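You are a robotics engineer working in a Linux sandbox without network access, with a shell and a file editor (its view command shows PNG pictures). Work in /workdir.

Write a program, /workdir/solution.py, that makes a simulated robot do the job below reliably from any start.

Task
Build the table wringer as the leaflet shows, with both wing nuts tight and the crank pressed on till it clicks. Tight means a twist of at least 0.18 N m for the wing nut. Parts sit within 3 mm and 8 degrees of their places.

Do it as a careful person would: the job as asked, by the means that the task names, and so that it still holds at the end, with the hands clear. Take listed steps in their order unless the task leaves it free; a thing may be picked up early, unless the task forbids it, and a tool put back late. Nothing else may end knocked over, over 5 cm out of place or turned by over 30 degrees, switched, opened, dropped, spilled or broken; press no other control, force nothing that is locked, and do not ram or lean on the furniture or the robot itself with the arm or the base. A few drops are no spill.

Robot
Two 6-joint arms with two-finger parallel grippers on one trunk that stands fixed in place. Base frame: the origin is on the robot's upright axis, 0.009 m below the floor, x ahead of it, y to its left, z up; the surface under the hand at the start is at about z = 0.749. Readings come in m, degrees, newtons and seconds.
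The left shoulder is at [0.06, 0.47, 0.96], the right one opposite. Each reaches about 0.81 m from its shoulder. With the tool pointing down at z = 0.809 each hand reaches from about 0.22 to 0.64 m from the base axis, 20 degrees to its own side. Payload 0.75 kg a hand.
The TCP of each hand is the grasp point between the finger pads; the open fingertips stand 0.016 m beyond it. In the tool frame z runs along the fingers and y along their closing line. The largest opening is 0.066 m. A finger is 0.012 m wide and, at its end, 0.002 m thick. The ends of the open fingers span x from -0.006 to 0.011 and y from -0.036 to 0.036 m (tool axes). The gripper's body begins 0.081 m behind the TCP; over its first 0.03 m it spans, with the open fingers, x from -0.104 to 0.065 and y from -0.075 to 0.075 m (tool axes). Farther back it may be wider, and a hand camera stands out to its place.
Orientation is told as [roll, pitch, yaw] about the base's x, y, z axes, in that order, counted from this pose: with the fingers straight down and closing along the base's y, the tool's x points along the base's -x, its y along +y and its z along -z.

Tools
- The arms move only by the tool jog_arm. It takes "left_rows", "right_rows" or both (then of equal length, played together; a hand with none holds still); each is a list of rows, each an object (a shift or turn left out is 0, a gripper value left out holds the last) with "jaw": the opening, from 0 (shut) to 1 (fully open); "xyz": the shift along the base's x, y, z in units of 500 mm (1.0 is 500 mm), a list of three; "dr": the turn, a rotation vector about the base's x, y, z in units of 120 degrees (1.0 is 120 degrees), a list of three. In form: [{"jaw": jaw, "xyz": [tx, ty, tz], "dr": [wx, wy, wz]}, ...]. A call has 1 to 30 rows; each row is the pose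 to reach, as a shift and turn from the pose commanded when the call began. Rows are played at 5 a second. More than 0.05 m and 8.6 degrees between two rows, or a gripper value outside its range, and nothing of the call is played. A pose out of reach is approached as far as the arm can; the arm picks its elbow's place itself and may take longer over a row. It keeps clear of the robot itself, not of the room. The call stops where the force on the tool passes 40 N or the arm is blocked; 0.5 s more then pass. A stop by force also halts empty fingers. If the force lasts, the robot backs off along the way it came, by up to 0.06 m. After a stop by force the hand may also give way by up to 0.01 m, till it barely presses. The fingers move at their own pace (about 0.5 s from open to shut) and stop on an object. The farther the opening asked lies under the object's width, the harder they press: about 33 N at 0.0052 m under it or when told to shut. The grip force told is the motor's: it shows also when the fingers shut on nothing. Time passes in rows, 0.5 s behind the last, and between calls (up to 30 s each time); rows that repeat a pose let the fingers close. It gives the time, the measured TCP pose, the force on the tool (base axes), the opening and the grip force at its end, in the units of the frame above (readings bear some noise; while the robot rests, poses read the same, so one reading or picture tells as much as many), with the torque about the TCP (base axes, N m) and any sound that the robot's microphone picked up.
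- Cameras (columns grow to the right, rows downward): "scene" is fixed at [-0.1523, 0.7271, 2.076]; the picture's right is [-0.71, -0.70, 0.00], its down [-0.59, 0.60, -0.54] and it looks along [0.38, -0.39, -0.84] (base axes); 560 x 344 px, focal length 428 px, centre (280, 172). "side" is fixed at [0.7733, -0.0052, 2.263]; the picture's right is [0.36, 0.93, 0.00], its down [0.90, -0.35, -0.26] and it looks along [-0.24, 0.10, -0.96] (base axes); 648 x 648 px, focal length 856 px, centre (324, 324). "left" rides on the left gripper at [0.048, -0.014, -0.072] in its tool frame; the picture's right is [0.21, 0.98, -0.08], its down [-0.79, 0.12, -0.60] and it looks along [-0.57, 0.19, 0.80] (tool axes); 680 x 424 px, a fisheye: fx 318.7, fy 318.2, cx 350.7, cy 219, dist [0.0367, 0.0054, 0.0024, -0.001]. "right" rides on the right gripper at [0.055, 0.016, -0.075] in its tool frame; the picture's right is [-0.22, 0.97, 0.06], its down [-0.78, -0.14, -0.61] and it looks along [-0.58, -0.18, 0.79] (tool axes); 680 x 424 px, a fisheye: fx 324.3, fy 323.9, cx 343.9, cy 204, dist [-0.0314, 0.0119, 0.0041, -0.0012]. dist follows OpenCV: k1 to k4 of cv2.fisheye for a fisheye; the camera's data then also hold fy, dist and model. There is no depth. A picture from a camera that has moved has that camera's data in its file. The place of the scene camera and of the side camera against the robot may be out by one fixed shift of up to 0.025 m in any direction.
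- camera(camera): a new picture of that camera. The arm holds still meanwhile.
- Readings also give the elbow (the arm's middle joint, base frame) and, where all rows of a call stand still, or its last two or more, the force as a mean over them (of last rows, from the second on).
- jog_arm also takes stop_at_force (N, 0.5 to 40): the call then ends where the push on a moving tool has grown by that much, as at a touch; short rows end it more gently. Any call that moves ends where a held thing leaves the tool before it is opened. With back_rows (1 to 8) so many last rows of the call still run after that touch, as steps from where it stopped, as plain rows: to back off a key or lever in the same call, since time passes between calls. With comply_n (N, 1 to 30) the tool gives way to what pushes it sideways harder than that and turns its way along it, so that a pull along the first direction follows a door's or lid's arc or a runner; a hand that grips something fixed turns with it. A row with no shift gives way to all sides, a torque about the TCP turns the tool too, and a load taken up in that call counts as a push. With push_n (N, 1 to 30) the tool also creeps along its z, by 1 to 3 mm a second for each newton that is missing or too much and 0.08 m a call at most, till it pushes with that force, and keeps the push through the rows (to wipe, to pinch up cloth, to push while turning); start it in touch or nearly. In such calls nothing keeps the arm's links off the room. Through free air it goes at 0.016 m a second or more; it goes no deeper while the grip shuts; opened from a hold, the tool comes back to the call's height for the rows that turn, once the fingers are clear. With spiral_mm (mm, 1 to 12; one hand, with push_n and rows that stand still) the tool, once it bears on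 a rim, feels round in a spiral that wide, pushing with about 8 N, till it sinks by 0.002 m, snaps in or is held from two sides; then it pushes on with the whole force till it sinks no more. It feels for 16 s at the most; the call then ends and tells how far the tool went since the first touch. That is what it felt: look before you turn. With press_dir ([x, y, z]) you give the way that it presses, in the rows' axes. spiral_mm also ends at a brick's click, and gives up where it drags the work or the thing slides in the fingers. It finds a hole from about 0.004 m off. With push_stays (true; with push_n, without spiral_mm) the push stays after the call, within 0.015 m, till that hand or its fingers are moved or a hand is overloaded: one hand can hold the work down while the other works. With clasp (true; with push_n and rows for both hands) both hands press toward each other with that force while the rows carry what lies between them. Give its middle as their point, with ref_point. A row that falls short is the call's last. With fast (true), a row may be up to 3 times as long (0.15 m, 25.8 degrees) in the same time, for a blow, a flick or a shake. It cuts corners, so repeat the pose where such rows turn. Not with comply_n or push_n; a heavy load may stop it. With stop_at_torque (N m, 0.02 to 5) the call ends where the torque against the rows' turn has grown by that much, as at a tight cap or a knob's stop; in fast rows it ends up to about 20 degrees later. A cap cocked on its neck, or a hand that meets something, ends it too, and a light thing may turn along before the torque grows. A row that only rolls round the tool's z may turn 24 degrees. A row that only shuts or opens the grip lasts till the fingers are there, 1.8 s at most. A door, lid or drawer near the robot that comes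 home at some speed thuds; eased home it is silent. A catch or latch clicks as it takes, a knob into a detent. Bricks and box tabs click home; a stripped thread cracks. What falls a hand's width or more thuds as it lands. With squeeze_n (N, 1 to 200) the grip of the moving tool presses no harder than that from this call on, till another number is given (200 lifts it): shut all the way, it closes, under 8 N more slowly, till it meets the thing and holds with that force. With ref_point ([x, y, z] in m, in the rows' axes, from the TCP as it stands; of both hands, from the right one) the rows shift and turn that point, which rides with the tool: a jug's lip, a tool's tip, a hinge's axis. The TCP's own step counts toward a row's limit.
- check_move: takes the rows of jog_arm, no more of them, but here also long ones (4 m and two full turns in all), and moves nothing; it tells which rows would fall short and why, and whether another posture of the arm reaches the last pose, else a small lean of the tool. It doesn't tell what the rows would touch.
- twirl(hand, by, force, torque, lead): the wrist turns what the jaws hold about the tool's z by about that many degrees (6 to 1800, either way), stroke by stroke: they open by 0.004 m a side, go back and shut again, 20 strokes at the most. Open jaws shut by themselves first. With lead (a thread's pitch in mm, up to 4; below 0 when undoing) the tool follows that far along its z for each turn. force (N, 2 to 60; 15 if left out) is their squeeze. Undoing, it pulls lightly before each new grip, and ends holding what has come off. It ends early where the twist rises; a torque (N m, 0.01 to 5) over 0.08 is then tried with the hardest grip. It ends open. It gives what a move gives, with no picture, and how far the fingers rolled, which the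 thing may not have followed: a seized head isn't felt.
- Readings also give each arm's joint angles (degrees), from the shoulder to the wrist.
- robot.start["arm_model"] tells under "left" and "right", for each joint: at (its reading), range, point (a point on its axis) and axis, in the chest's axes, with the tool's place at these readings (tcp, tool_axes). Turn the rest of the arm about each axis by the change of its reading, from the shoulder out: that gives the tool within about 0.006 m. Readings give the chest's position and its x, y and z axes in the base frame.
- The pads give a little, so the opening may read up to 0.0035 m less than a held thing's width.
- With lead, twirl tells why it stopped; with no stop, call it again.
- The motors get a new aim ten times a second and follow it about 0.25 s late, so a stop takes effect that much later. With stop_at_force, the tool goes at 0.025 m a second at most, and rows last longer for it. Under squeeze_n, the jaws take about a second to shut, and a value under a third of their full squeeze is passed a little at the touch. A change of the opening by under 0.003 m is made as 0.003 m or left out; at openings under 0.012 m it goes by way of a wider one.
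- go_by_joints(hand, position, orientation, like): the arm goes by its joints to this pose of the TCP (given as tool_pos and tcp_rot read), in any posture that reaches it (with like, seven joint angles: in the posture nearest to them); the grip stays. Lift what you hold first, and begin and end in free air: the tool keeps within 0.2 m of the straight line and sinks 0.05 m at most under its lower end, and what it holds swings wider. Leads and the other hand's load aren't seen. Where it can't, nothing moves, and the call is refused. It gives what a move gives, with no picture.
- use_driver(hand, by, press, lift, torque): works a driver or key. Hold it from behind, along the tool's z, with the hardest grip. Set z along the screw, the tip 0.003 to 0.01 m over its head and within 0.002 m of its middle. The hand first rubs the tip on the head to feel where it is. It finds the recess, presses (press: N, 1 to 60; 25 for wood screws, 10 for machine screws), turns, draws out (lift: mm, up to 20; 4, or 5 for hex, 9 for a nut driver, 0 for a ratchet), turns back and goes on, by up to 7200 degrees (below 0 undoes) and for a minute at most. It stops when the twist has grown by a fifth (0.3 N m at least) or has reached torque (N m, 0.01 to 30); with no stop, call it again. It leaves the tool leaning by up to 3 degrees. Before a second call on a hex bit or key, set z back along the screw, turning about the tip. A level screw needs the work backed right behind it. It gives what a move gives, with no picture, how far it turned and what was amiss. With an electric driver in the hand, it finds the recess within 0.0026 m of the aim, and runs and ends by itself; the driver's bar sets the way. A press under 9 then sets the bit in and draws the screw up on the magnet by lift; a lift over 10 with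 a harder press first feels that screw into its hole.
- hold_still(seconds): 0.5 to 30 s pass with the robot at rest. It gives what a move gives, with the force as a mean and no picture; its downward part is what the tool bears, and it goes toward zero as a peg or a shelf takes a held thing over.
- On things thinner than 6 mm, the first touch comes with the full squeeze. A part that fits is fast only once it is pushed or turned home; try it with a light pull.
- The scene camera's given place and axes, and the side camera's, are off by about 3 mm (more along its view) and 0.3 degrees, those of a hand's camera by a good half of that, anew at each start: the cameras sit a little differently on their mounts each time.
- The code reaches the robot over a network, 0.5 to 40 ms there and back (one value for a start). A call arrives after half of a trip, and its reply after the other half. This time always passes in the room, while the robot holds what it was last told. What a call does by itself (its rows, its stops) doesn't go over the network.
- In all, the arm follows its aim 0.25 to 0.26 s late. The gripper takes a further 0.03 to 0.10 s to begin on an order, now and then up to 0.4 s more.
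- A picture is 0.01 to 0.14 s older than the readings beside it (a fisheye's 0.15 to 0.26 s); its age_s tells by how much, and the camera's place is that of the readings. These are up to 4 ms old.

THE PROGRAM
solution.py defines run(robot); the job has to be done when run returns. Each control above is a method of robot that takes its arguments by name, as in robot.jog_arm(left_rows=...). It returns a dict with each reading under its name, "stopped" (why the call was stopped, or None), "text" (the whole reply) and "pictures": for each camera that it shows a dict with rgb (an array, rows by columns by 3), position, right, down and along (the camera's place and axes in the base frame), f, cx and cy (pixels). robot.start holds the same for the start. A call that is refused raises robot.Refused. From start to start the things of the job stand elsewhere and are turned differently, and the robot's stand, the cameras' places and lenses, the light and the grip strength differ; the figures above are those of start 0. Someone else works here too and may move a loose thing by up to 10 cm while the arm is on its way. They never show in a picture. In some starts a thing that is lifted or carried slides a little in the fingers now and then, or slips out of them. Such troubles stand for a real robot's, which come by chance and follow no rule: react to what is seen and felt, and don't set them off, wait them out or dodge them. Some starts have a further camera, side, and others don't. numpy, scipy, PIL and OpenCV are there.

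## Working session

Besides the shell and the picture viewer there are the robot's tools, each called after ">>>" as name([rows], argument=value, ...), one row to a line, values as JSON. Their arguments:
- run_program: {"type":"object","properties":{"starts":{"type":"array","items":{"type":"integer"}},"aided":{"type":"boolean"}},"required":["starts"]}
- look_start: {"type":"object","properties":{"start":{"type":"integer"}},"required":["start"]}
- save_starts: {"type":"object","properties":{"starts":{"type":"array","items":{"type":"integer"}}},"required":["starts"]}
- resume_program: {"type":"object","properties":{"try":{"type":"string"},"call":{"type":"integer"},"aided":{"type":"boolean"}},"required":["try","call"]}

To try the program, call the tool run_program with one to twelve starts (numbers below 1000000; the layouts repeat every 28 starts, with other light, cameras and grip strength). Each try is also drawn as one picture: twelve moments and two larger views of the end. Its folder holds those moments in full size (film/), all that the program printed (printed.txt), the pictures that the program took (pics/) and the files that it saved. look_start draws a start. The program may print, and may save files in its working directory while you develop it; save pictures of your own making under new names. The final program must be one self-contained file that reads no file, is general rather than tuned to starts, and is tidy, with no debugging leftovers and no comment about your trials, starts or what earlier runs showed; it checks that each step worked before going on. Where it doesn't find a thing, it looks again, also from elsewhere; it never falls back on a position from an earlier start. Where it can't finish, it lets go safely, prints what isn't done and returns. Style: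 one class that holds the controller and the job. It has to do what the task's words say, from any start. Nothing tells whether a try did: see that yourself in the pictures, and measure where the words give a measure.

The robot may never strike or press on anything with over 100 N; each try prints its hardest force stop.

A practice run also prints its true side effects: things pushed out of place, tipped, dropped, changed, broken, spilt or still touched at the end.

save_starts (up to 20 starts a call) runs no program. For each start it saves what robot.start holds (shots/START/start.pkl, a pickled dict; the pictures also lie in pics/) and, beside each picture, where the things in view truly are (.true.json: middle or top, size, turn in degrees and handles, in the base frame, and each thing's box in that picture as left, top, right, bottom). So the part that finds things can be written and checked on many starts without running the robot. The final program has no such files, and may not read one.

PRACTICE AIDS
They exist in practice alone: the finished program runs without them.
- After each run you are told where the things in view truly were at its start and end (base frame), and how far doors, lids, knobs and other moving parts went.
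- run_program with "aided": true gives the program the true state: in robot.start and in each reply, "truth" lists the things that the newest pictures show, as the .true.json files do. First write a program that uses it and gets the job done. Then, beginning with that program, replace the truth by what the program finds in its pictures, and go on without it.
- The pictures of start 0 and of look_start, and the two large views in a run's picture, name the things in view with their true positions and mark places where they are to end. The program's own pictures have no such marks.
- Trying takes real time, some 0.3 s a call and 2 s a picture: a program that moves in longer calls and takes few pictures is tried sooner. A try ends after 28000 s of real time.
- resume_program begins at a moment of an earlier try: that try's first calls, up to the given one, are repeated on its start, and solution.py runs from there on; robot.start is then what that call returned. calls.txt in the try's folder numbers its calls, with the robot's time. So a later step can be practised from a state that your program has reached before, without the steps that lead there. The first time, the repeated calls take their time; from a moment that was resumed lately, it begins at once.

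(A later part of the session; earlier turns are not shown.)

```bash
cd /workdir; wc src/*; cat src/g_move.py src/j_handle.py
```

```text
  143   556  4095 src/a_geom.py
  144   896  7278 src/b_shape.py
  205  1352  9455 src/c_parts.py
  122   759  5782 src/d_arm.py
  241  1483 12011 src/e_see.py
  194  1340 10381 src/f_find.py
  236  1573 11847 src/f_plan.py
   83   588  4661 src/f_tow.py
  137   764  6841 src/g_move.py
  269  1626 15158 src/h_look.py
   44   276  2725 src/i_plan.py
  139   846  7686 src/j_handle.py
 1957 12059 97920 total


# ---------------------------------------------------------------- the controller and the job

# Poses high over the table: azimuth, radius, tilt and roll, as for the left hand.
OUTLOOKS = [(22, 0.44, 5, 0), (10, 0.22, -15, -25), (-15, 0.24, -15, 0), (-55, 0.36, -12, 25),
            (-50, 0.49, 10, 0), (-25, 0.5, 12, -20), (-5, 0.42, -10, 0)]
PARKED = (5, 0.24, -5, 0)
SPOT_CORNERS = np.array([(x, y, 0.003) for x in (-0.012, 0.012) for y in (-0.012, 0.012)])


class Setback(Exception):
    """A step did not work out."""


class WringerJob:
    def __init__(self, robot):
        self.robot = robot
        self.arms = {name: Record(name=name, bias=np.zeros(11), lens_shift=SAME, tint=None,
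                                  sag=np.zeros(6), load=None, command=None) for name in HANDS}
        for hand, arm in self.arms.items():
            arm.mount = inv(read_tool(robot.start, hand)) @ camera_of(robot.start["pictures"][hand])[1]
        self.table, self.scale, self.busy = 0.74, 1.0, None
        self.sightings, self.things = [], []
        self.note(robot.start)

    # ------------------------------------------------------------ moving

    def note(self, reply):
        self.reply = reply
        for arm in self.arms.values():
            arm.joints = postures(arm.name, read_tool(reply, arm.name))
            arm.tool = biased(arm.name, arm.bias, arm.joints)
            arm.width = reply[arm.name + "_width"]
        return reply

    def learn_sag(self, arm, travel):
        """Learns how far the joints rest from their command, friction aside."""
        lag = arm.joints - postures(arm.name, arm.command)
        shown = np.where(np.abs(travel) > 0.13, lag + np.sign(travel) * PLAY,
                         np.clip(arm.sag, lag - PLAY, lag + PLAY))
        arm.sag = arm.sag + (0.85 if norm(travel) > 10 else 0.6) * (shown - arm.sag)
        arm.aim = arm.joints

    def reset_command(self, arm, joints):
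        """Goes to a posture by an absolute order, after which the commanded pose is known."""
        pose = forward(arm.name, joints)
        turn = Rotation.from_matrix((pose @ DOWN)[:3, :3]).as_euler("xyz", degrees=True)
        side = -OUTWARD[arm.name]
        like = np.insert(joints * [side, 1, 1, side, 1, side], 2, 0)
        self.note(self.robot.go_by_joints(hand=arm.name, position=pose[:3, 3].tolist(),
                                          orientation=turn.tolist(), like=like.tolist()))
        arm.command, arm.aim, arm.sag, arm.in_step = pose, arm.joints, arm.joints - joints, True

    def follow(self, arm, path, opening=None, free=True, **options):
        """Plays postures as rows, leading each joint by its sag and friction.

        free tells that the move ends without touching anything. Gives why it stopped, if it did.
        """
        orders, mark, before = [], arm.aim, arm.joints
        lead = np.clip(postures(arm.name, arm.command) + arm.sag - arm.aim, -PLAY, PLAY) * 0.7
        for joints in path:
            going = np.abs(joints - mark) > 0.05
            before = np.where(going & ((joints - mark) * lead < 0), mark, before)
            lead = np.where(going, np.sign(joints - mark) * PLAY, lead)
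            mark = np.where(going, joints, mark)
            orders.append(forward(arm.name, joints - arm.sag + lead))
        jaw = {} if opening is None else {"jaw": float(np.clip(opening / OPEN, 0, 1))}
        for first in range(0, len(orders), 30):
            poses = [arm.command, *orders[first:first + 30]]
            strides = norm(np.reshape([gap(b, a) for a, b in zip(poses, poses[1:])], (-1, 2, 3)))
            fast = {"fast": True} if (strides > (0.049, 0.148)).any() else {}
            rows = [{"xyz": (step[:3] / 0.5).tolist(), "dr": (np.degrees(step[3:]) / 120).tolist(),
                     **jaw} for step in (gap(pose, arm.command) for pose in poses[1:])]
            self.note(self.robot.jog_arm(**{arm.name + "_rows": rows}, **fast, **options))
            arm.command, arm.aim = poses[-1], path[-1]
            if self.reply["stopped"]:
                self.lose_step(arm)
                return self.reply["stopped"]
        if free:
            self.learn_sag(arm, arm.joints - before)
        return None

    def lose_step(self, arm):
        """After a stop the robot commands the pose that it has reached."""
        arm.command, arm.aim, arm.in_step = forward(arm.name, arm.joints - arm.sag), arm.joints, False

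    def line(self, arm, pose, pace=0.03, **options):
        """Moves the tool straight to a pose."""
        start = biased(arm.name, arm.bias, arm.aim)
        step = gap(pose, start)
        path = solve(arm, np.array([moved(start, t * step) for t in np.linspace(0, 1, 25)]))
        if leeway(path).min() < min(-4, leeway(path[0])):
            raise Setback("it is out of reach")
        return self.follow(arm, paced(arm.name, path, pace), **options)

    def settle(self, arm, pose, within=1.0, tries=3, free=True):
        """Corrects the tool until it is within some millimetres of a pose, sideways above all."""
        for _ in range(tries):
            error = gap(pose, arm.tool)
            if norm(error[3:]) < np.radians(0.7 * within):
                error[3:] = 0
            if norm(error * [1, 1, 0.35, 0.03, 0.03, 0.03]) < within * MM:
                return
            goal = solve(arm, moved(arm.tool, error))
            self.follow(arm, paced(arm.name, np.linspace(arm.aim, goal, 3), 0.015), free=free)

    def take_turn(self, arm):
        """Only one arm at a time leaves its parking place."""
        if self.busy is not None and self.busy is not arm:
            self.go_aloft(self.busy, PARKED)
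        self.busy = arm

    def travel(self, arm, pose, opening=None):
        """Moves the tool to a pose by a route that keeps it and its load clear of everything."""
        self.take_turn(arm)
        goal = solve(arm, pose)
        if leeway(goal) < -4:
            raise Setback("it is out of reach")
        carried = finger_points(max(arm.width, opening or 0))
        if arm.load:
            carried = np.vstack([carried, apply(arm.hold, sketch(arm.load.kind.form))])
        route = safest_route(arm, goal, carried, self.ground(arm.load))
        if self.follow(arm, paced(arm.name, route, 0.04 if arm.load else 0.06), opening):
            raise Setback("the arm was stopped on its way")
        if not arm.in_step:
            self.reset_command(arm, postures(arm.name, arm.command))

    def go_aloft(self, arm, outlook):
        azimuth, radius, tilt, roll = outlook
        side = OUTWARD[arm.name]
        pose = polar(arm.name, side * azimuth, radius, 1.08, tilt, side * roll)
        if arm.command is None:
            self.reset_command(arm, solve(arm, pose))
        else:
            self.travel(arm, pose, OPEN)
        self.busy = None if outlook is PARKED else arm

    # ------------------------------------------------------------ handling

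    def set_jaws(self, arm, opening, squeeze=200):
        rows = [{"jaw": float(np.clip(opening / OPEN, 0, 1))}] * (2 if squeeze == 200 else 5)
        self.note(self.robot.jog_arm(**{arm.name + "_rows": rows}, squeeze_n=squeeze))

    def withdraw(self, arm, back=0.0, up=0.0):
        """Draws the tool back along itself and up, as far as the arm reaches."""
        goal = raised(arm, solve(arm, arm.tool @ shift(z=-back)), up or 1e-6)
        self.follow(arm, paced(arm.name, np.linspace(arm.aim, goal, 9), 0.02))

    def pick_up(self, leg, thing):
        arm, grip, planned = leg.arm, leg.twin @ leg.grip.pose, thing.pose
        self.travel(arm, thing.pose @ grip @ shift(z=-0.07), min(leg.grip.opening + 0.02, OPEN) if thing.kind.small else OPEN)
        self.see_lying(self.look(arm), thing, True)
        if norm(gap(thing.pose @ grip, planned @ grip) / [0.02, 0.02, 0.02, 0.3, 0.3, 0.3]) > 1:
            raise Setback("it has moved")
        self.line(arm, thing.pose @ grip @ shift(z=-0.032), 0.02, opening=leg.grip.opening)
        self.see_lying(self.look(arm), thing, False)
        self.settle(arm, thing.pose @ grip @ shift(z=-0.032), 3, 1)
        if self.line(arm, thing.pose @ grip, 0.015, free=False):
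            raise Setback("the fingers ran into something")
        self.settle(arm, thing.pose @ grip, 1.3, 2, free=False)
        self.trace("grasp", None, thing, gap(arm.tool, thing.pose @ grip))
        self.set_jaws(arm, 0, 14 if thing.kind.name == "buffer" else 200)
        arm.load, arm.grip = thing, leg.grip
        arm.hold = shift(*(inv(arm.tool) @ thing.pose @ grip)[:3, 3] * [1, 0, 1]) @ inv(grip)
        self.withdraw(arm, up=0.045)
        self.check_load(arm)

    def check_load(self, arm):
        """Makes sure that the part is still held, and gives the view that shows how."""
        self.trace("width", None, arm.load, [arm.width - arm.grip.width, 0, 0, 0, 0, 0])
        if not -0.008 < arm.width - arm.grip.width < 0.005:
            raise Setback("it is not held as it should be")
        view = self.look(arm)
        self.see_load(arm, view)
        return view

    def release(self, arm):
        self.set_jaws(arm, arm.grip.opening)
        arm.load = None
        self.withdraw(arm, back=0.04)

    def put_down(self, arm, pose, settled):
        self.travel(arm, shift(z=0.025) @ pose @ inv(arm.hold))
        self.check_load(arm)
        self.settle(arm, shift(z=0.012) @ pose @ inv(arm.hold), 2, 1)
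        self.line(arm, shift(z=-0.001) @ pose @ inv(arm.hold), 0.008, free=False)
        self.trace("down", None, arm.load, gap(arm.tool @ arm.hold, pose))
        arm.load.pose, arm.load.grudges = settled, 0
        self.release(arm)

    def line_up(self, arm, place, within=1.0):
        """Brings the load to a place given in the frame's axes; gives the frame's pose as seen."""
        for _ in range(4):
            base = self.see_frame(self.check_load(arm))
            error = gap(inv(base) @ arm.tool @ arm.hold, place)
            self.trace("lineup", None, arm.load, error)
            if norm(error * [1, 1, 0.3, 0.04, 0.04, arm.load.kind.form.radius + 0.02]) < 1.5 * within * MM:
                break
            self.settle(arm, base @ place @ inv(arm.hold), within, 2)
        return base

    def lower(self, arm, seat, height, pace):
        """Lowers the load to a height over its seat; tells by how much it fell short."""
        self.line(arm, seat @ shift(z=height) @ inv(arm.hold), pace, free=False)
        self.trace("lower %.0f" % (height * 1e3), None, arm.load, gap(inv(seat) @ arm.tool @ arm.hold, shift(z=height)))
        return (inv(seat) @ arm.tool @ arm.hold)[2, 3] - height

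    def insert(self, arm, seat):
        thing = arm.load
        lined_up, entry, let_go = np.array(STAGES[thing.kind.name]) * self.scale * MM
        self.travel(arm, self.frame.pose @ seat @ shift(z=lined_up + 0.012) @ inv(arm.hold))
        for _ in range(5):
            base = self.line_up(arm, seat @ shift(z=lined_up))
            if (self.lower(arm, base @ seat, max(entry - 0.009, let_go), 0.006) < 0.005
                    and self.lower(arm, base @ seat, let_go - 0.001, 0.012) < 0.005):
                thing.pose = self.frame.pose @ seat
                return self.release(arm)
            self.line(arm, base @ seat @ shift(z=lined_up) @ inv(arm.hold), 0.015)
        raise Setback("it does not go in")

    def advance(self, thing, swept=()):
        """Carries a part over one leg of its way; tells whether that brought it to its seat."""
        if thing.pose is None:
            self.search_again(thing)
        leg = self.next_leg(thing, swept)
        self.trace("leg", None, thing, leg)
        self.pick_up(leg, thing)
        if leg.stop is not None:
            self.put_down(leg.arm, leg.stop, leg.settled)
            return False
        seats, efforts = self.seatings(thing, self.frame.pose)
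        self.insert(leg.arm, seats[efforts[leg.choice].argmin()])
        return True

    def pull_frame(self, pull):
        """Takes the frame by a post and slides it along, leading the soft joints by the load."""
        arm, frame = self.arms["left"], self.frame
        grips = rz(90 - 90 * pull.end) @ np.array([grip.pose for grip in frame.kind.grips])
        opening, poses = frame.kind.grips[0].opening, np.array([frame.pose, *pull.poses[3::3]])
        costs = (effort(arm, poses[:, None] @ grips, opening, self.ground(frame), 0).max(0)
                 + np.minimum(effort(arm, frame.pose @ grips, OPEN, self.ground(), 0.06), 20))
        grip = grips[costs.argmin()]
        self.travel(arm, frame.pose @ grip @ shift(z=-0.1), opening + 0.01)
        seen = self.see_frame(self.look(arm), 5, 2)
        self.line(arm, seen @ grip @ shift(z=-0.08), 0.02)
        if self.line(arm, seen @ grip, 0.025):
            raise Setback("the fingers ran into something")
        self.settle(arm, seen @ grip, 2, 1)
        self.set_jaws(arm, 0)
        grip = inv(level(seen, self.table)) @ arm.tool
        post = (grip @ TIP)[:3, 3]
        start, goal = apply(seen, post)[:2], apply(pull.poses[-1], post)[:2]
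        way, frame.pose = unit(goal - start), level(seen, self.table)
        force = np.append(7 * way, 11)
        for _ in range(12 + int(norm(goal - start) / 0.01)):
            left = (goal - apply(frame.pose, post)[:2]) @ way
            if left < 0.005 or self.reply["stopped"]:
                break
            target = goal - way * max(left - 0.025, 0)
            tool = towed(frame.pose, post, target[None], self.scale, 1)[0, 0] @ grip
            joints = solve(arm, tool)
            levers = levers_of(arm.name, joints)
            led = joints + np.degrees(levers @ force / STIFFNESS)
            self.follow(arm, np.linspace(arm.aim, led, 5)[1:], free=False)
            frame.pose = level(arm.tool @ inv(grip), self.table)
            frame.pose[:2, 3] += (arm.tool @ TIP)[:2, 3] - apply(frame.pose, post)[:2]
            lag = np.append(target - apply(frame.pose, post)[:2], 0)
            more = 0.7 * np.linalg.solve(levers.T / STIFFNESS @ levers, lag)[:2]
            self.trace("pull %.0f F%s read%s w%.0f" % (left * 1e3, force, self.reply["left_ft_force"], arm.width * 1e3), None, frame, gap(arm.tool, tool))
            force[:2] += more * min(1, 6 / norm(more))
            force[:2] *= min(1, 30 / norm(force[:2]))
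        self.follow(arm, np.linspace(arm.aim, solve(arm, frame.pose @ grip), 5)[1:], free=False)
        self.set_jaws(arm, opening + 0.015)
        self.withdraw(arm, back=0.1)
        frame.pose = level(self.see_frame(self.look(arm), 8, 3), self.table)
```

```bash
cd /workdir; cat src/c_parts.py src/d_arm.py src/f_plan.py
```

```text
# ---------------------------------------------------------------- the kit, in millimetres

PAINTS = ["none", "table", "green", "steel", "wood", "brass", "red", "cream", "grey", "white",
          "black"]
SIDES = (1, -1)
CHEEK, STUD = 135.0, 21.5   # the slotted cheeks along the frame's x, their studs along its y
POST_TOP, STUD_TOP, SLOT_FLOOR = 179.7, 206.0, 60.0


def frame_solids():
    solids = [box(-155, 155, -68, 68, 0, 7, "green")]
    for end in SIDES:
        x0, x1 = end * CHEEK - 10, end * CHEEK + 10
        solids += [box(end * 101.5, end * 104.5, -49.5, 49.5, 7, 13, "green"),
                   box(-101.5, 101.5, end * 46.5, end * 49.5, 7, 13, "green"),
                   prism([(-62, 7), (62, 7), (31, 40), (-31, 40)], 0, x0, x1, "green"),
                   box(x0, x1, -6.75, 6.75, 40, SLOT_FLOOR, "green"),
                   lathe((end * CHEEK, STUD, 0), 2,
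                         [(POST_TOP, 3), (STUD_TOP - 1, 3), (STUD_TOP, 2)], "steel")]
        for s in SIDES:
            post = [(s * 6.75, 40), (s * 31, 40), (s * 31, 156), (s * 13, 156), (s * 6.75, 148)]
            solids += [prism(post, 0, x0, x1, "green"),
                       box(x0, x1, s * 13, s * 31, 156, POST_TOP, "green")]
    return solids


def pan_solids():
    def ring(x, y, c):
        half = [(x, y - c), (x - c, y), (c - x, y), (-x, y - c)]
        return half + [(-a, -b) for a, b in half]
    outer, inner = ring(100, 45, 3.5), ring(97.5, 42.5, 2.5)
    walls = [prism([outer[i - 1], outer[i], inner[i], inner[i - 1]], 2, 0, 18, "white")
             for i in range(8)]
    return [prism(inner, 2, 0, 2, "white"), *walls]


def bearing_solids():
    ears = [box(a * 11, a * 15.5, b * 6, b * 17, 0, 20, "wood") for a in SIDES for b in SIDES]
    return [box(-15.5, 15.5, -6, 6, 0, 15.5, "wood"), *ears]


def roller_solids(paint, reach):
    return [lathe((0, 0, 0), 0, [(-113.5, 20), (113.5, 20)], paint),
            lathe((0, 0, 0), 0, [(-156, 5), (-113.5, 5)], "steel"),
            lathe((0, 0, 0), 0, [(113.5, 5), (reach, 5)], "steel")]


def block_solids():
    flanges = [box(s * 11, s * 15.5, -17, 17, 0, 34.5, "brass") for s in SIDES]
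    return [box(-11, 11, -6, 6, 0, 34.5, "brass"), *flanges,
            lathe((0, 0, 0), 2, [(34.5, 3), (46, 3)], "brass")]


def buffer_solids():
    return [lathe((0, 0, 0), 2, [(0, 10.5), (19, 10.5)], "red", [(0, 4.25), (19, 4.25)])]


def bar_solids():
    solids = [box(-115, 115, -16, 16, 0, 14, "green")]
    for end in SIDES:
        solids += [box(end * 115, end * 155, -31, 31, 0, 14, "green"),
                   lathe((end * CHEEK, STUD, 0), 2, [(13, 4.25), (14.05, 4.25)], "black")]
    return solids


def nut_solids():
    wing = np.array([(6.2, 3), (11.5, 4.7), (18, 15), (17.3, 20), (13.3, 21), (6.2, 11.7)])
    return [lathe((0, 0, 0), 2, [(0, 7.2), (12, 6.5)], "steel", [(0, 3.2), (12, 3.2)]),
            *(prism(wing * (s, 1), 0, -1.5, 1.5, "steel") for s in SIDES)]


def crank_solids():
    return [lathe((0, 0, 0), 2, [(0, 13), (28, 13)], "green"), box(0, 64, -8, 8, 23, 28, "green"),
            lathe((56, 0, 0), 2, [(28, 8), (48, 10.5), (68, 11), (88, 8)], "red")]


def rest_solids():
    solids = [box(-130, 130, -4.2, 4.2, 0, 3, "wood")]
    for end in SIDES:
        solids.append(box(end * 130, end * 141, -58, 58, 0, 20, "wood"))
        solids += [box(end * 130, end * 141, y - 2.5, y + 2.5, 20, 28, "wood")
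                   for y in (-47.5, -25, 25, 47.5)]
    return solids


def leaflet_solids():
    return [prism([(-98, 0), (98, 0), (59, 272)], 0, -215, 215, "white")]


def finger_solids(opening, knuckles=False):
    """The two fingers in the tool's frame; they toe in, so they hold with their tips."""
    def section(side, z, x0, x1, y0, y1):
        return [(x, side * (opening / 2 + y), z)
                for x, y in ((x0, y0), (x1, y0), (x1, y1), (x0, y1))]
    solids = [loft(section(s, 16, -2.6, 7.6, 0, 2), section(s, -30, -18.8, 16.8, 4.5, 22), "black")
              for s in SIDES]
    if knuckles:
        for s in SIDES:
            middle = section(s, -44, -25, 26, 3, 31)
            solids += [loft(section(s, -30, -19, 17, 4, 22), middle, "black"),
                       loft(middle, section(s, -80, -37, 30, 3, 38), "black")]
    return solids


TIP = shift(2.5 * MM, 0, 12 * MM)   # where the fingertips hold, in the tool's frame
DOWN = np.diag([-1.0, 1.0, -1.0, 1.0])
LEANS = (0, 15, -15, 30, -30, 42, -42)


def pinches(point, across, width, leans=LEANS, seating=45, cost=0.0, room=7):
    """Grips at a point, closing along the y of across, from either side and at several leans.

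    Those that lean by no more than seating also serve to put the part into the wringer.
    """
    return [Record(point=np.array(point, float), width=width, room=room, seats=abs(lean) <= seating,
                   turn=across @ ry(lean) @ rz(side) @ DOWN, cost=cost)
            for lean in leans for side in (0, 180)]


def grips_for(name):
    about = (*LEANS, 52, -52, 90, -90, 132, -132)
    if name == "frame":
        return [grip for s in SIDES for grip in pinches((CHEEK, s * 19, 128), rz(90), 20, room=9)]
    if name == "pan":
        return [*(grip for x in (-16, 0, 16)
                  for grip in pinches((x, 43.8, 12), SAME, 2.5, seating=15, cost=abs(x) / 50)),
                *pinches((98.8, 0, 9), rz(90), 2.5, seating=-1, cost=4)]
    if "roller" in name:
        return [grip for x in (-9, 0, 9)
                for grip in pinches((x, 0, -6), SAME, 40, LEANS[:5], 15, abs(x) / 20)]
    if name == "bar":
        return [grip for x in (-25, 0, 25)
                for grip in pinches((x, 0, 7.5), SAME, 32, seating=20 - abs(x), cost=abs(x) / 6)]
    if name == "bearing":
        return [*pinches((0, 0, 10), rz(90), 31, about, 15),
                *pinches((13, 0, 10), SAME, 34, about, -1, 1.5)]
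    if name == "brass block":
        return [*pinches((0, 0, 22), rz(90), 31, about, 30),
                *pinches((13, 0, 20), SAME, 34, about, -1, 2)]
    if name == "buffer":
        return pinches((0, 0, 10), SAME, 21, about[:11], 15)
    if name == "wing nut":
        return pinches((0, 0, 15), SAME, 36, (*LEANS, 52, -52, 65, -65, 80, -80, 95, -95, 115, -115,
                                              135, -135), 0, room=6)
    if name == "crank":
        return [grip for s in SIDES
                for z, roll, leans in ((10, 0, (0, -15, -30)), (8, 0, (15,)), (10, 20, (0, 15)),
                                       (7, 20, (30,)), (10, -20, (0,)))
                for grip in pinches((0, 0, z), rz(-s * roll) @ rx(s * 90) @ rz(s * 90), 26, leans,
                                    room=6)]
    return []


def twins_of(name, period, scale):
    """The turns after which a thing looks and works the same."""
    twins = [rz(yaw) for yaw in range(0, 360, period)]
    if "roller" in name:
        twins = [twin @ rx(roll) for roll in (0, 14, -14, 28, -28) for twin in twins]
    if name == "buffer":
        twins += [shift(z=19 * MM * scale) @ rx(180) @ twin for twin in twins[::6]]
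    return np.array(twins)


def make_kinds(scale):
    """The kinds of things at the kit's scale.

    A kind looks the same after a turn by its period about its z; it lies on the table in one of
    its lies, usually the first, with some wobble in height, roll and pitch. Its marks are the
    solids that tell its two ends apart.
    """
    def kind(name, solids, count, period, turns=(SAME,), wobble=(1.5, 0.4, 0.4), raised=0, marks=()):
        small = max(norm(item.corners).max() for item in solids) < 60
        form, lies = shape(solids, scale, 1.5 if small else 4), []
        for turn in turns:
            corners = apply(turn, form.corners)
            middle = (corners.min(0) + corners.max(0)) / 2 * (not raised)
            lies.append(shift(*-middle[:2], raised * scale * MM - corners[:, 2].min()) @ turn)
        grips = grips_for(name)
        for grip in grips:
            grip.pose = shift(*grip.point * scale * MM) @ grip.turn @ inv(TIP)
            grip.width *= scale * MM
            grip.opening = grip.width + 2 * grip.room * MM
        return name, Record(name=name, form=form, count=count, period=period, lies=lies,
                            wobble=wobble, small=small, grips=grips,
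                            twins=twins_of(name, period, scale),
                            marks=shape(marks, scale, 1.5) if marks else None)

    frame, bar = frame_solids(), bar_solids()
    return dict([
        kind("frame", frame, 1, 360, marks=[item for item in frame if item.paint == "steel"]),
        kind("leaflet", leaflet_solids(), 1, 360, wobble=(2, 2, 0.5)),
        kind("bar", bar, 1, 360, marks=[item for item in bar if item.paint == "black"]),
        kind("grey roller", roller_solids("grey", 156), 1, 180, wobble=(3, 0.01, 1), raised=5),
        kind("pan", pan_solids(), 1, 180),
        kind("cream roller", roller_solids("cream", 179), 1, 360, wobble=(3, 0.01, 1), raised=5,
             marks=[lathe((0, 0, 0), 0, [(160, 5), (179, 5)], "steel")]),
        kind("rest", rest_solids(), 1, 180),
        kind("crank", crank_solids(), 1, 360, (rx(92), rx(-92)), (1.5, 2, 2)),
        kind("buffer", buffer_solids(), 2, 30, (SAME, ry(90))),
        kind("brass block", block_solids(), 2, 180, (SAME, rx(90), ry(90))),
        kind("bearing", bearing_solids(), 2, 180, (SAME, rx(90), ry(90), rx(180))),
        kind("wing nut", nut_solids(), 2, 180, (ry(95), SAME), (1.5, 8, 3)),
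    ])


# ---------------------------------------------------------------- the arms

HANDS = ("left", "right")
SHOULDER = {"left": np.array([0.06, 0.47, 0.96]), "right": np.array([0.06, -0.47, 0.96])}
OUTWARD = {"left": 1, "right": -1}
UPPER_ARM, FOREARM, HAND, ELBOW_BEND = 0.3059, 0.3, 0.1997, 11.23
JOINT_LOW = np.array([-100.0, -95, 24, -120, 14, -168])
JOINT_HIGH = np.array([100.0, 66, 165, 120, 121, 168])
OPEN = 66 * MM
PLAY = np.array([0.13, 0.65, 0.45, 0.22, 0.18, 0.12])   # degrees that friction holds a joint back
STIFFNESS = np.array([70, 330, 260, 77, 130, 8.0])      # N m for a radian


def forward(hand, joints):
    """Pose of the tool for six joint angles."""
    waist, shoulder, elbow, twist, pitch, roll = np.moveaxis(joints, -1, 0)
    return (shift(*SHOULDER[hand]) @ rz(waist) @ ry(shoulder + ELBOW_BEND) @ shift(z=UPPER_ARM)
            @ ry(elbow - ELBOW_BEND) @ shift(z=FOREARM) @ rz(twist) @ ry(pitch) @ rz(roll)
            @ shift(z=HAND))


def postures(hand, poses):
    """Joint angles that reach the poses; the elbow is straight where they are too far."""
    wrist = poses[..., :3, 3] - HAND * poses[..., :3, 2] - SHOULDER[hand]
    bend = np.arccos(np.clip((norm(wrist) ** 2 - UPPER_ARM ** 2 - FOREARM ** 2)
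                             / (2 * UPPER_ARM * FOREARM), -1, 1))
    waist = np.arctan2(wrist[..., 1], wrist[..., 0])
    lean = (np.arctan2(norm(wrist[..., :2]), wrist[..., 2])
            - np.arctan2(FOREARM * np.sin(bend), UPPER_ARM + FOREARM * np.cos(bend)))
    cw, sw, cf, sf = np.cos(waist), np.sin(waist), np.cos(lean + bend), np.sin(lean + bend)
    forearm = np.stack([cw * cf, sw * cf, -sf, -sw, cw, 0 * cw, cw * sf, sw * sf, cf], -1)
    m = forearm.reshape(*waist.shape, 3, 3) @ poses[..., :3, :3]
    joints = [waist, lean, bend, np.arctan2(m[..., 1, 2], m[..., 0, 2]),
              np.arccos(np.clip(m[..., 2, 2], -1, 1)), np.arctan2(m[..., 2, 1], -m[..., 2, 0])]
    return np.degrees(np.stack(joints, -1)) + [0, -ELBOW_BEND, ELBOW_BEND, 0, 0, 0]


def levers_of(hand, joints):
    """How far the fingertips move for a radian of each joint."""
    tips = (forward(hand, joints + np.vstack([np.zeros(6), np.eye(6) / 100])) @ TIP)[:, :3, 3]
    return (tips[1:] - tips[0]) / np.radians(0.01)


def leeway(joints):
    """Degrees left to the nearest joint limit."""
    return np.minimum(joints - JOINT_LOW, JOINT_HIGH - joints).min(-1)


def paced(hand, path, pace):
    """Postures along a path of postures, about pace apart, that start and end gently."""
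    poses = forward(hand, path)
    steps = np.maximum(norm(np.diff(poses[:, :3, 3], axis=0)),
                       0.25 * norm(np.diff(poses[:, :3, :3], axis=0)).max(1))
    way = np.concatenate([[0], np.cumsum(steps + 1e-9)])
    count = int(np.ceil(way[-1] / pace + min(1.5, 2 * way[-1] / pace)))
    ramp = np.minimum(1, 0.3 + 0.4 * np.arange(count))
    marks = np.cumsum(np.minimum(ramp, ramp[::-1] ** 1.6))
    return np.column_stack([np.interp(marks / marks[-1] * way[-1], way, q) for q in path.T])


def read_tool(reply, hand):
    roll, pitch, yaw = reply[hand + "_tcp_rot"]
    return shift(*reply[hand + "_tool_pos"]) @ rz(yaw) @ ry(pitch) @ rx(roll) @ DOWN


def polar(hand, azimuth, radius, height, tilt=0.0, roll=0.0):
    """A tool pose given round the hand's shoulder; tilt leans the fingers outward."""
    return (shift(*SHOULDER[hand][:2]) @ rz(azimuth) @ shift(radius, 0, height) @ ry(-tilt)
            @ rz(roll) @ DOWN)


# An arm's bias: six joint offsets and two tilts of its base in degrees, the base's shift in mm.
BIAS_SPREAD = np.array([1.5, 1.2, 1.2, 3, 2.5, 3, 0.6, 0.6, 4, 4, 3])


def stand(hand, bias):
    return (shift(*(SHOULDER[hand] + bias[8:] * MM)) @ rx(bias[6]) @ ry(bias[7])
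            @ shift(*-SHOULDER[hand]))


def biased(hand, bias, joints):
    """Where the tool truly is when the joints read as given."""
    return stand(hand, bias) @ forward(hand, joints + bias[:6])


def solve(arm, poses):
    """What the joints read when the tool truly is at the poses."""
    return postures(arm.name, inv(stand(arm.name, arm.bias)) @ poses) - arm.bias[:6]


def adjust(sightings, start):
    """Both arms' biases, the table's height and the kit's scale that best explain the sightings.

    Each sighting is the pose, in a hand's camera, of a thing that stood still at its anchor.
    """
    anchors = list({id(item.anchor): item.anchor for item in sightings}.values())

    def errors(x):
        places = {id(anchor): shift(a * MM, b * MM, x[22] * MM - anchor[2, 3]) @ anchor @ rz(c)
                  for anchor, (a, b, c) in zip(anchors, x[24:].reshape(-1, 3))}
        out = []
        for item in sightings:
            bias = x[:22].reshape(2, 11)[HANDS.index(item.hand)]
            seen = item.seen.copy()
            seen[:3, 3] *= x[23] / 100
            camera = biased(item.hand, bias, item.joints) @ item.mount
            out.append(item.weights @ gap(inv(camera) @ places[id(item.anchor)] @ inv(seen),
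                                          np.eye(4)))
        return np.array(out), places[id(anchors[-1])]

    x = np.concatenate([start, np.zeros(3 * len(anchors))])
    usual = np.concatenate([np.zeros(22), [740, 100], np.zeros(3 * len(anchors))])
    firmness = np.concatenate([BIAS_SPREAD, BIAS_SPREAD, [10, 6], [100] * 3 * len(anchors)]) ** -2.0
    for width in (1000, 30, 12, 6, 4, 4, 4):
        error = errors(x)[0]
        slopes = np.array([(errors(x + 1e-3 * e)[0] - error).ravel() / 1e-3 for e in np.eye(len(x))])
        pull = slopes * np.repeat(1 / (1 + (norm(error) / width) ** 2), 6)
        x = x - np.linalg.solve(pull @ slopes.T + np.diag(firmness),
                                pull @ error.ravel() + firmness * (x - usual))
    return x[:24], errors(x)[1], norm(errors(x)[0])



# ---------------------------------------------------------------- room on the table

CELL, MAP_CORNER, MAP_SIZE = 2.5 * MM, np.array([-0.1, -1.0]), np.array([460, 880])
MARGINS = np.array([1.5, 4, 7, 12, 20, 32]) * MM


def level(pose, height):
    """The pose with the same place and heading that stands upright at a height."""
    return shift(*pose[:2, 3], height) @ rz(heading(pose[:3, 0]))


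def grid(step, height):
    x, y = np.mgrid[0.17:0.9:step, -0.85:1.1:step]
    return np.dstack([x, y, np.full_like(x, height)])


def middle(thing):
    return apply(thing.pose, thing.kind.form.centre)


def corners_of(thing):
    return apply(thing.pose, thing.kind.form.corners)


def berth(points, corners):
    """How far, seen from above, points lie outside the hull of some corners."""
    sides = ConvexHull(corners[:, :2]).equations
    return (points[..., :2] @ sides[:, :2].T + sides[:, 2]).max(-1)


def sketch(form, count=60):
    """A few points spread over a shape's edges."""
    points = np.vstack([form.corners, form.points, form.rims[:, :3] - form.rims[:, 6:7] * [0, 0, 1]
                        * np.abs(form.rims[:, 3:4])])
    chosen, far = [], norm(points - form.centre)
    while len(chosen) < count and far.max() > 0.011:
        chosen.append(points[far.argmax()])
        far = np.minimum(far if len(chosen) > 1 else np.inf, norm(points - chosen[-1]))
    return np.array(chosen)


def cells_of(points):
    return np.clip((points[..., :2] - MAP_CORNER) / CELL + 0.5, 0, MAP_SIZE - 1).astype(np.int32)


def relief(bodies, table):
    """Heights of the table, the robot's stand and the bodies, widened by each of the margins."""
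    x, y = MAP_CORNER[:, None, None] + CELL * np.mgrid[:MAP_SIZE[0], :MAP_SIZE[1]]
    heights = np.where((x < 0.18) & (np.abs(y) < 0.64), 0.85, table).astype(np.float32)
    heights[np.hypot(x - 0.06, np.abs(y) - 0.47) < 0.085] = 1.0
    for form, pose in bodies:
        cells = cells_of(apply(pose, form.corners))
        area = tuple(slice(a, b + 1) for a, b in zip(cells.min(0), cells.max(0)))
        eye = apply(pose, form.centre) + [0, 0, 60]
        beams = unit(np.dstack([x[area], y[area], 0 * x[area] + table]).reshape(-1, 3) - eye)
        top = eye[2] + cast(form, apply(inv(pose), eye), beams @ pose[:3, :3])[0] * beams[:, 2]
        heights[area] = np.maximum(heights[area], top.reshape(x[area].shape))
    discs = [np.uint8(np.hypot(*np.mgrid[-13:14, -13:14]) <= m / CELL + 0.5) for m in MARGINS]
    return Record(table=table, tops=np.dstack([cv2.dilate(heights, disc) for disc in discs])
                  .reshape(-1, len(MARGINS)))


def headroom(ground, points):
    """For each set of points and each margin, the least height above the relief."""
    cells = cells_of(points)
    tops = ground.tops[cells[..., 0] * MAP_SIZE[1] + cells[..., 1]]
    return (points[..., 2:].astype(np.float32) - tops).min(-2)


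def finger_points(opening):
    sections = [(16, -2.6, 7.6, 0, 2), (8, -5.4, 9.2, 1, 5.5), (0, -8.2, 10.8, 1.5, 9),
                (-12, -12.5, 13.2, 3, 14), (-30, -19, 17, 4, 22), (-44, -25, 26, 3, 31),
                (-62, -31, 28, 3, 35)]
    return np.array([(x, side * (opening / MM / 2 + y), z) for z, x0, x1, y0, y1 in sections
                     for side in SIDES for x, y in ((x0, y0), (x0, y1), (x1, y0), (x1, y1),
                                                    ((x0 + x1) / 2, y1))]) * MM


def palm_points():
    across = np.interp(np.linspace(-108, 72, 9), [-108, -45, 45, 72], [32, 77, 77, 36])
    points = [(x, y, -60) for x in (32, 51, 70) for y in (-34, -12, 12, 34)]
    for x, half in zip(np.linspace(-108, 72, 9), across):
        points += [(x, y, -78) for y in np.linspace(-half, half, round(half / 11) + 1)]
        points += [(x, side * half, z) for side in SIDES for z in (-112, -145)]
    return np.array(points) * MM


PALM = palm_points()


def arm_points(tools, joints):
    """Points on the gripper's body and under the forearm."""
    waist, slope = np.radians(joints[..., 0]), np.radians(joints[..., 1] + joints[..., 2])
    along = np.stack([np.cos(waist) * np.sin(slope), np.sin(waist) * np.sin(slope), np.cos(slope)], -1)
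    aside = np.stack([-np.sin(waist), np.cos(waist), 0 * waist], -1)
    axes = np.stack([along, aside, np.cross(aside, along)], -2)
    forearm = np.array([(-back, y, 0.04) for back in np.arange(0, 0.23, 0.028) for y in (-0.03, 0, 0.03)])
    wrist = apply_each(tools, np.array([[0, 0, -HAND]]))
    return np.concatenate([apply_each(tools, PALM), wrist + forearm @ axes], -2)


def effort(arm, tools, opening, ground, rise=0.04):
    """How awkward it is for an arm to bring its tool to each pose; infinite where it cannot."""
    joints = solve(arm, tools)
    room = np.minimum(leeway(joints), leeway(solve(arm, shift(z=rise) @ tools)) + 2)
    cost = np.where(room > 0, 4 * np.exp(-np.maximum(room, 0) / 6) + 2 * (1 + tools[..., 2, 2]), np.inf)
    can = np.isfinite(cost)
    fingers = headroom(ground, apply_each(tools[can], finger_points(opening))) > -1.5 * MM
    cost[can] += np.array([np.inf, 3, 1, 0.3, 0, 0, 0])[fingers.sum(-1)]
    can = np.isfinite(cost)
    body = headroom(ground, arm_points(tools[can], joints[can])) > MARGINS * 0.7
    cost[can] += np.array([np.inf, 8, 3, 1.2, 0.4, 0, 0])[body.sum(-1)]
    return cost


def grip_efforts(arms, kind, poses, ground, rise=0.04):
    """Efforts by arm, grip, pose and twin for holding a thing at some poses."""
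    twins = np.reshape(poses, (-1, 1, 4, 4)) @ kind.twins
    return np.array([[effort(arm, twins @ grip.pose, grip.opening, ground, rise) + grip.cost
                      + slant_cost(kind, twins @ grip.pose) for grip in kind.grips] for arm in arms])


def slant_cost(kind, tools):
    """The fingers close level, unless they hold something round."""
    round_thing = "roller" in kind.name or kind.name == "crank"
    return np.where(round_thing | (np.abs(tools[..., 2, 1]) < 0.2), 0, np.inf)


def relay(arms, thing, stops, final, ground, must_stop=False):
    """The first leg of the easiest way to get a thing into a grip from which it can be seated.

    final holds the effort of seating by arm and grip; on the way the thing may be put down at
    any of the stops, for another grip or the other arm.
    """
    here = grip_efforts(arms, thing.kind, thing.pose, ground)[:, :, 0] + thing.grudges
    onward = final + (np.inf if must_stop else 0)
    if (here.min(-1) + onward).min() > 9:
        there = grip_efforts(arms, thing.kind, stops.poses, ground)
        holding, least = final, there.min(-1)
        for _ in range(4):
            lying_there = (least + holding[..., None]).min((0, 1))[stops.settles]
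            through = least + lying_there + stops.costs + 5
            holding = np.minimum(final, through.min(-1, initial=np.inf))
        onward = np.minimum(onward, through.min(-1, initial=np.inf))
    total = here + onward[..., None]
    a, g, t = np.unravel_index(total.argmin(), total.shape)
    if np.isinf(total.min()):
        raise Setback("no grip is within reach")
    leg = Record(arm=arms[a], grip=thing.kind.grips[g], twin=thing.kind.twins[t], choice=(a, g),
                 stop=None, cost=total.min())
    if must_stop or onward[a, g] < final[a, g]:
        i = through[a, g].argmin()
        twin = thing.kind.twins[there[a, g, i].argmin()]
        leg.stop, leg.settled = stops.poses[i] @ twin, stops.poses[stops.settles[i]] @ twin
    return leg


def free_stops(kind, ground, plot, count=500):
    """Poses on the bare table in which a thing may be put down, most of them between the arms."""
    dice = np.random.default_rng(0)
    x, y, yaw, luck = dice.uniform([0.2, -0.5, 0, 0], [0.75, 1, 360, 1], (60 * count, 4)).T
    nearer, farther = (np.hypot(x - 0.06, np.abs(y) + side * 0.47) for side in (-1, 1))
    keep = (nearer < 0.66) & ((farther < 0.7) | (luck < (0.12 if kind.small else 1)))
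    places = shift(x[keep], y[keep], ground.table) @ rz(yaw[keep])
    lies = [(lie, 0) for lie in kind.lies[:1 + (kind.name in ("crank", "wing nut"))]]
    if "roller" in kind.name:
        lies = [(shift(z=kind.form.high[2]), 4)]
    points = np.vstack([apply(lie, sketch(kind.form)) for lie, _ in lies]) * [1, 1, 0]
    points = apply_each(places, np.vstack([points, points[:24] * [1, 0.2, 0]]))
    free = (headroom(ground, points) > -2 * MM).sum(1) * within(points, plot).all(1)
    chosen = np.flatnonzero(free >= 4 + kind.small)[:count * 2 // len(kind.twins) // len(lies)]
    settles = list(range(len(lies)))
    if kind.name == "wing nut":
        for lean in (10, -10, 18, -18):
            lies.append((shift(z=abs(lean) * 0.125 * MM) @ ry(lean), (lean / 12) ** 2))
            settles.append(1)
    return Record(poses=np.vstack([places[chosen] @ lie for lie, _ in lies]),
                  costs=np.concatenate([(6 - free[chosen]) * 0.7 + cost for _, cost in lies]),
                  settles=np.concatenate([np.arange(len(chosen)) + i * len(chosen) for i in settles]))


def raised(arm, joints, height):
    """The posture with the tool that much higher, drawn in as far as the arm's reach demands."""
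    if not height:
        return joints
    pose = shift(z=height) @ forward(arm.name, joints)
    wrist = pose[:3, 3] - HAND * pose[:3, 2] - SHOULDER[arm.name]
    most = np.sqrt(max(0.598 ** 2 - wrist[2] ** 2, 0.01))
    pose[:2, 3] -= unit(wrist[:2]) * max(0, norm(wrist[:2]) - most)
    return np.clip(postures(arm.name, pose), JOINT_LOW, JOINT_HIGH)


def safest_route(arm, goal, carried, ground):
    """Postures from the arm's aim to the goal that keep the hand and its load off the relief."""
    heights, best = (0, 0.04, 0.1, 0.17, 0.26), (np.inf, None)
    ups, downs = ([raised(arm, joints, height) for height in heights
                   if not height or forward(arm.name, joints)[2, 3] + height < ground.table + 0.42]
                  for joints in (arm.aim, goal))

    def leg(a, b):
        path = np.linspace(a, b, 2 + int(norm((b - a) * [1, 1, 0.6, 0.4, 0.4, 0.3]) / 1.5))
        tools = biased(arm.name, arm.bias, path)
        points = np.concatenate([apply_each(tools, carried), arm_points(tools, path)], 1)
        risk = np.array([400, 60, 25, 10, 4, 2, 1])[(headroom(ground, points) > MARGINS).sum(1)]
        return (risk[1:] + risk[:-1]) @ norm(np.diff(points, axis=0)).max(1), list(path[1:])

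    climbs, descents = ([leg(a, b) for a, b in zip(ups, ups[1:])],
                        [leg(b, a) for a, b in zip(downs, downs[1:])])
    for i, j in np.ndindex(len(ups), len(downs)):
        legs = [*climbs[:i], leg(ups[i], downs[j]), *descents[:j][::-1]]
        cost = sum(cost for cost, _ in legs)
        if cost < best[0]:
            best = cost, [arm.aim, *(joints for _, path in legs for joints in path)]
    return np.array(best[1])


def seat_of(name, end, scale):
    """Where a part belongs, in the frame's axes; end tells which cheek it goes to."""
    x, y, z = {"pan": (0, 0, 7), "bearing": (CHEEK, 0, SLOT_FLOOR), "cream roller": (0, 0, 80.5),
               "grey roller": (0, 0, 120.5), "brass block": (CHEEK, 0, 125.5),
               "buffer": (CHEEK, 0, 160), "bar": (0, 0, POST_TOP),
               "wing nut": (CHEEK, STUD, POST_TOP + 14), "crank": (157, 0, 80.5)}[name]
    return shift(*np.array([x * end, y, z]) * scale * MM) @ ry(90 * (name == "crank"))


def turns_at_seat(name):
    """The turns about its own z that a part is free to have at its seat."""
    return rz(np.arange(0, 360, 15)) if name in ("wing nut", "crank") else SAME[None]


# Heights above its seat at which a part is lined up, first meets the wringer, and is let go.
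STAGES = {"pan": (14, 6, 0), "bearing": (127, 119.7, 62), "cream roller": (112, 92, 0),
          "grey roller": (72, 52, 0), "brass block": (61, 54.2, 0), "buffer": (26, 11.5, 0),
          "bar": (33, 26.3, 0), "wing nut": (19, 12.3, 0), "crank": (30, 22, 0)}
```

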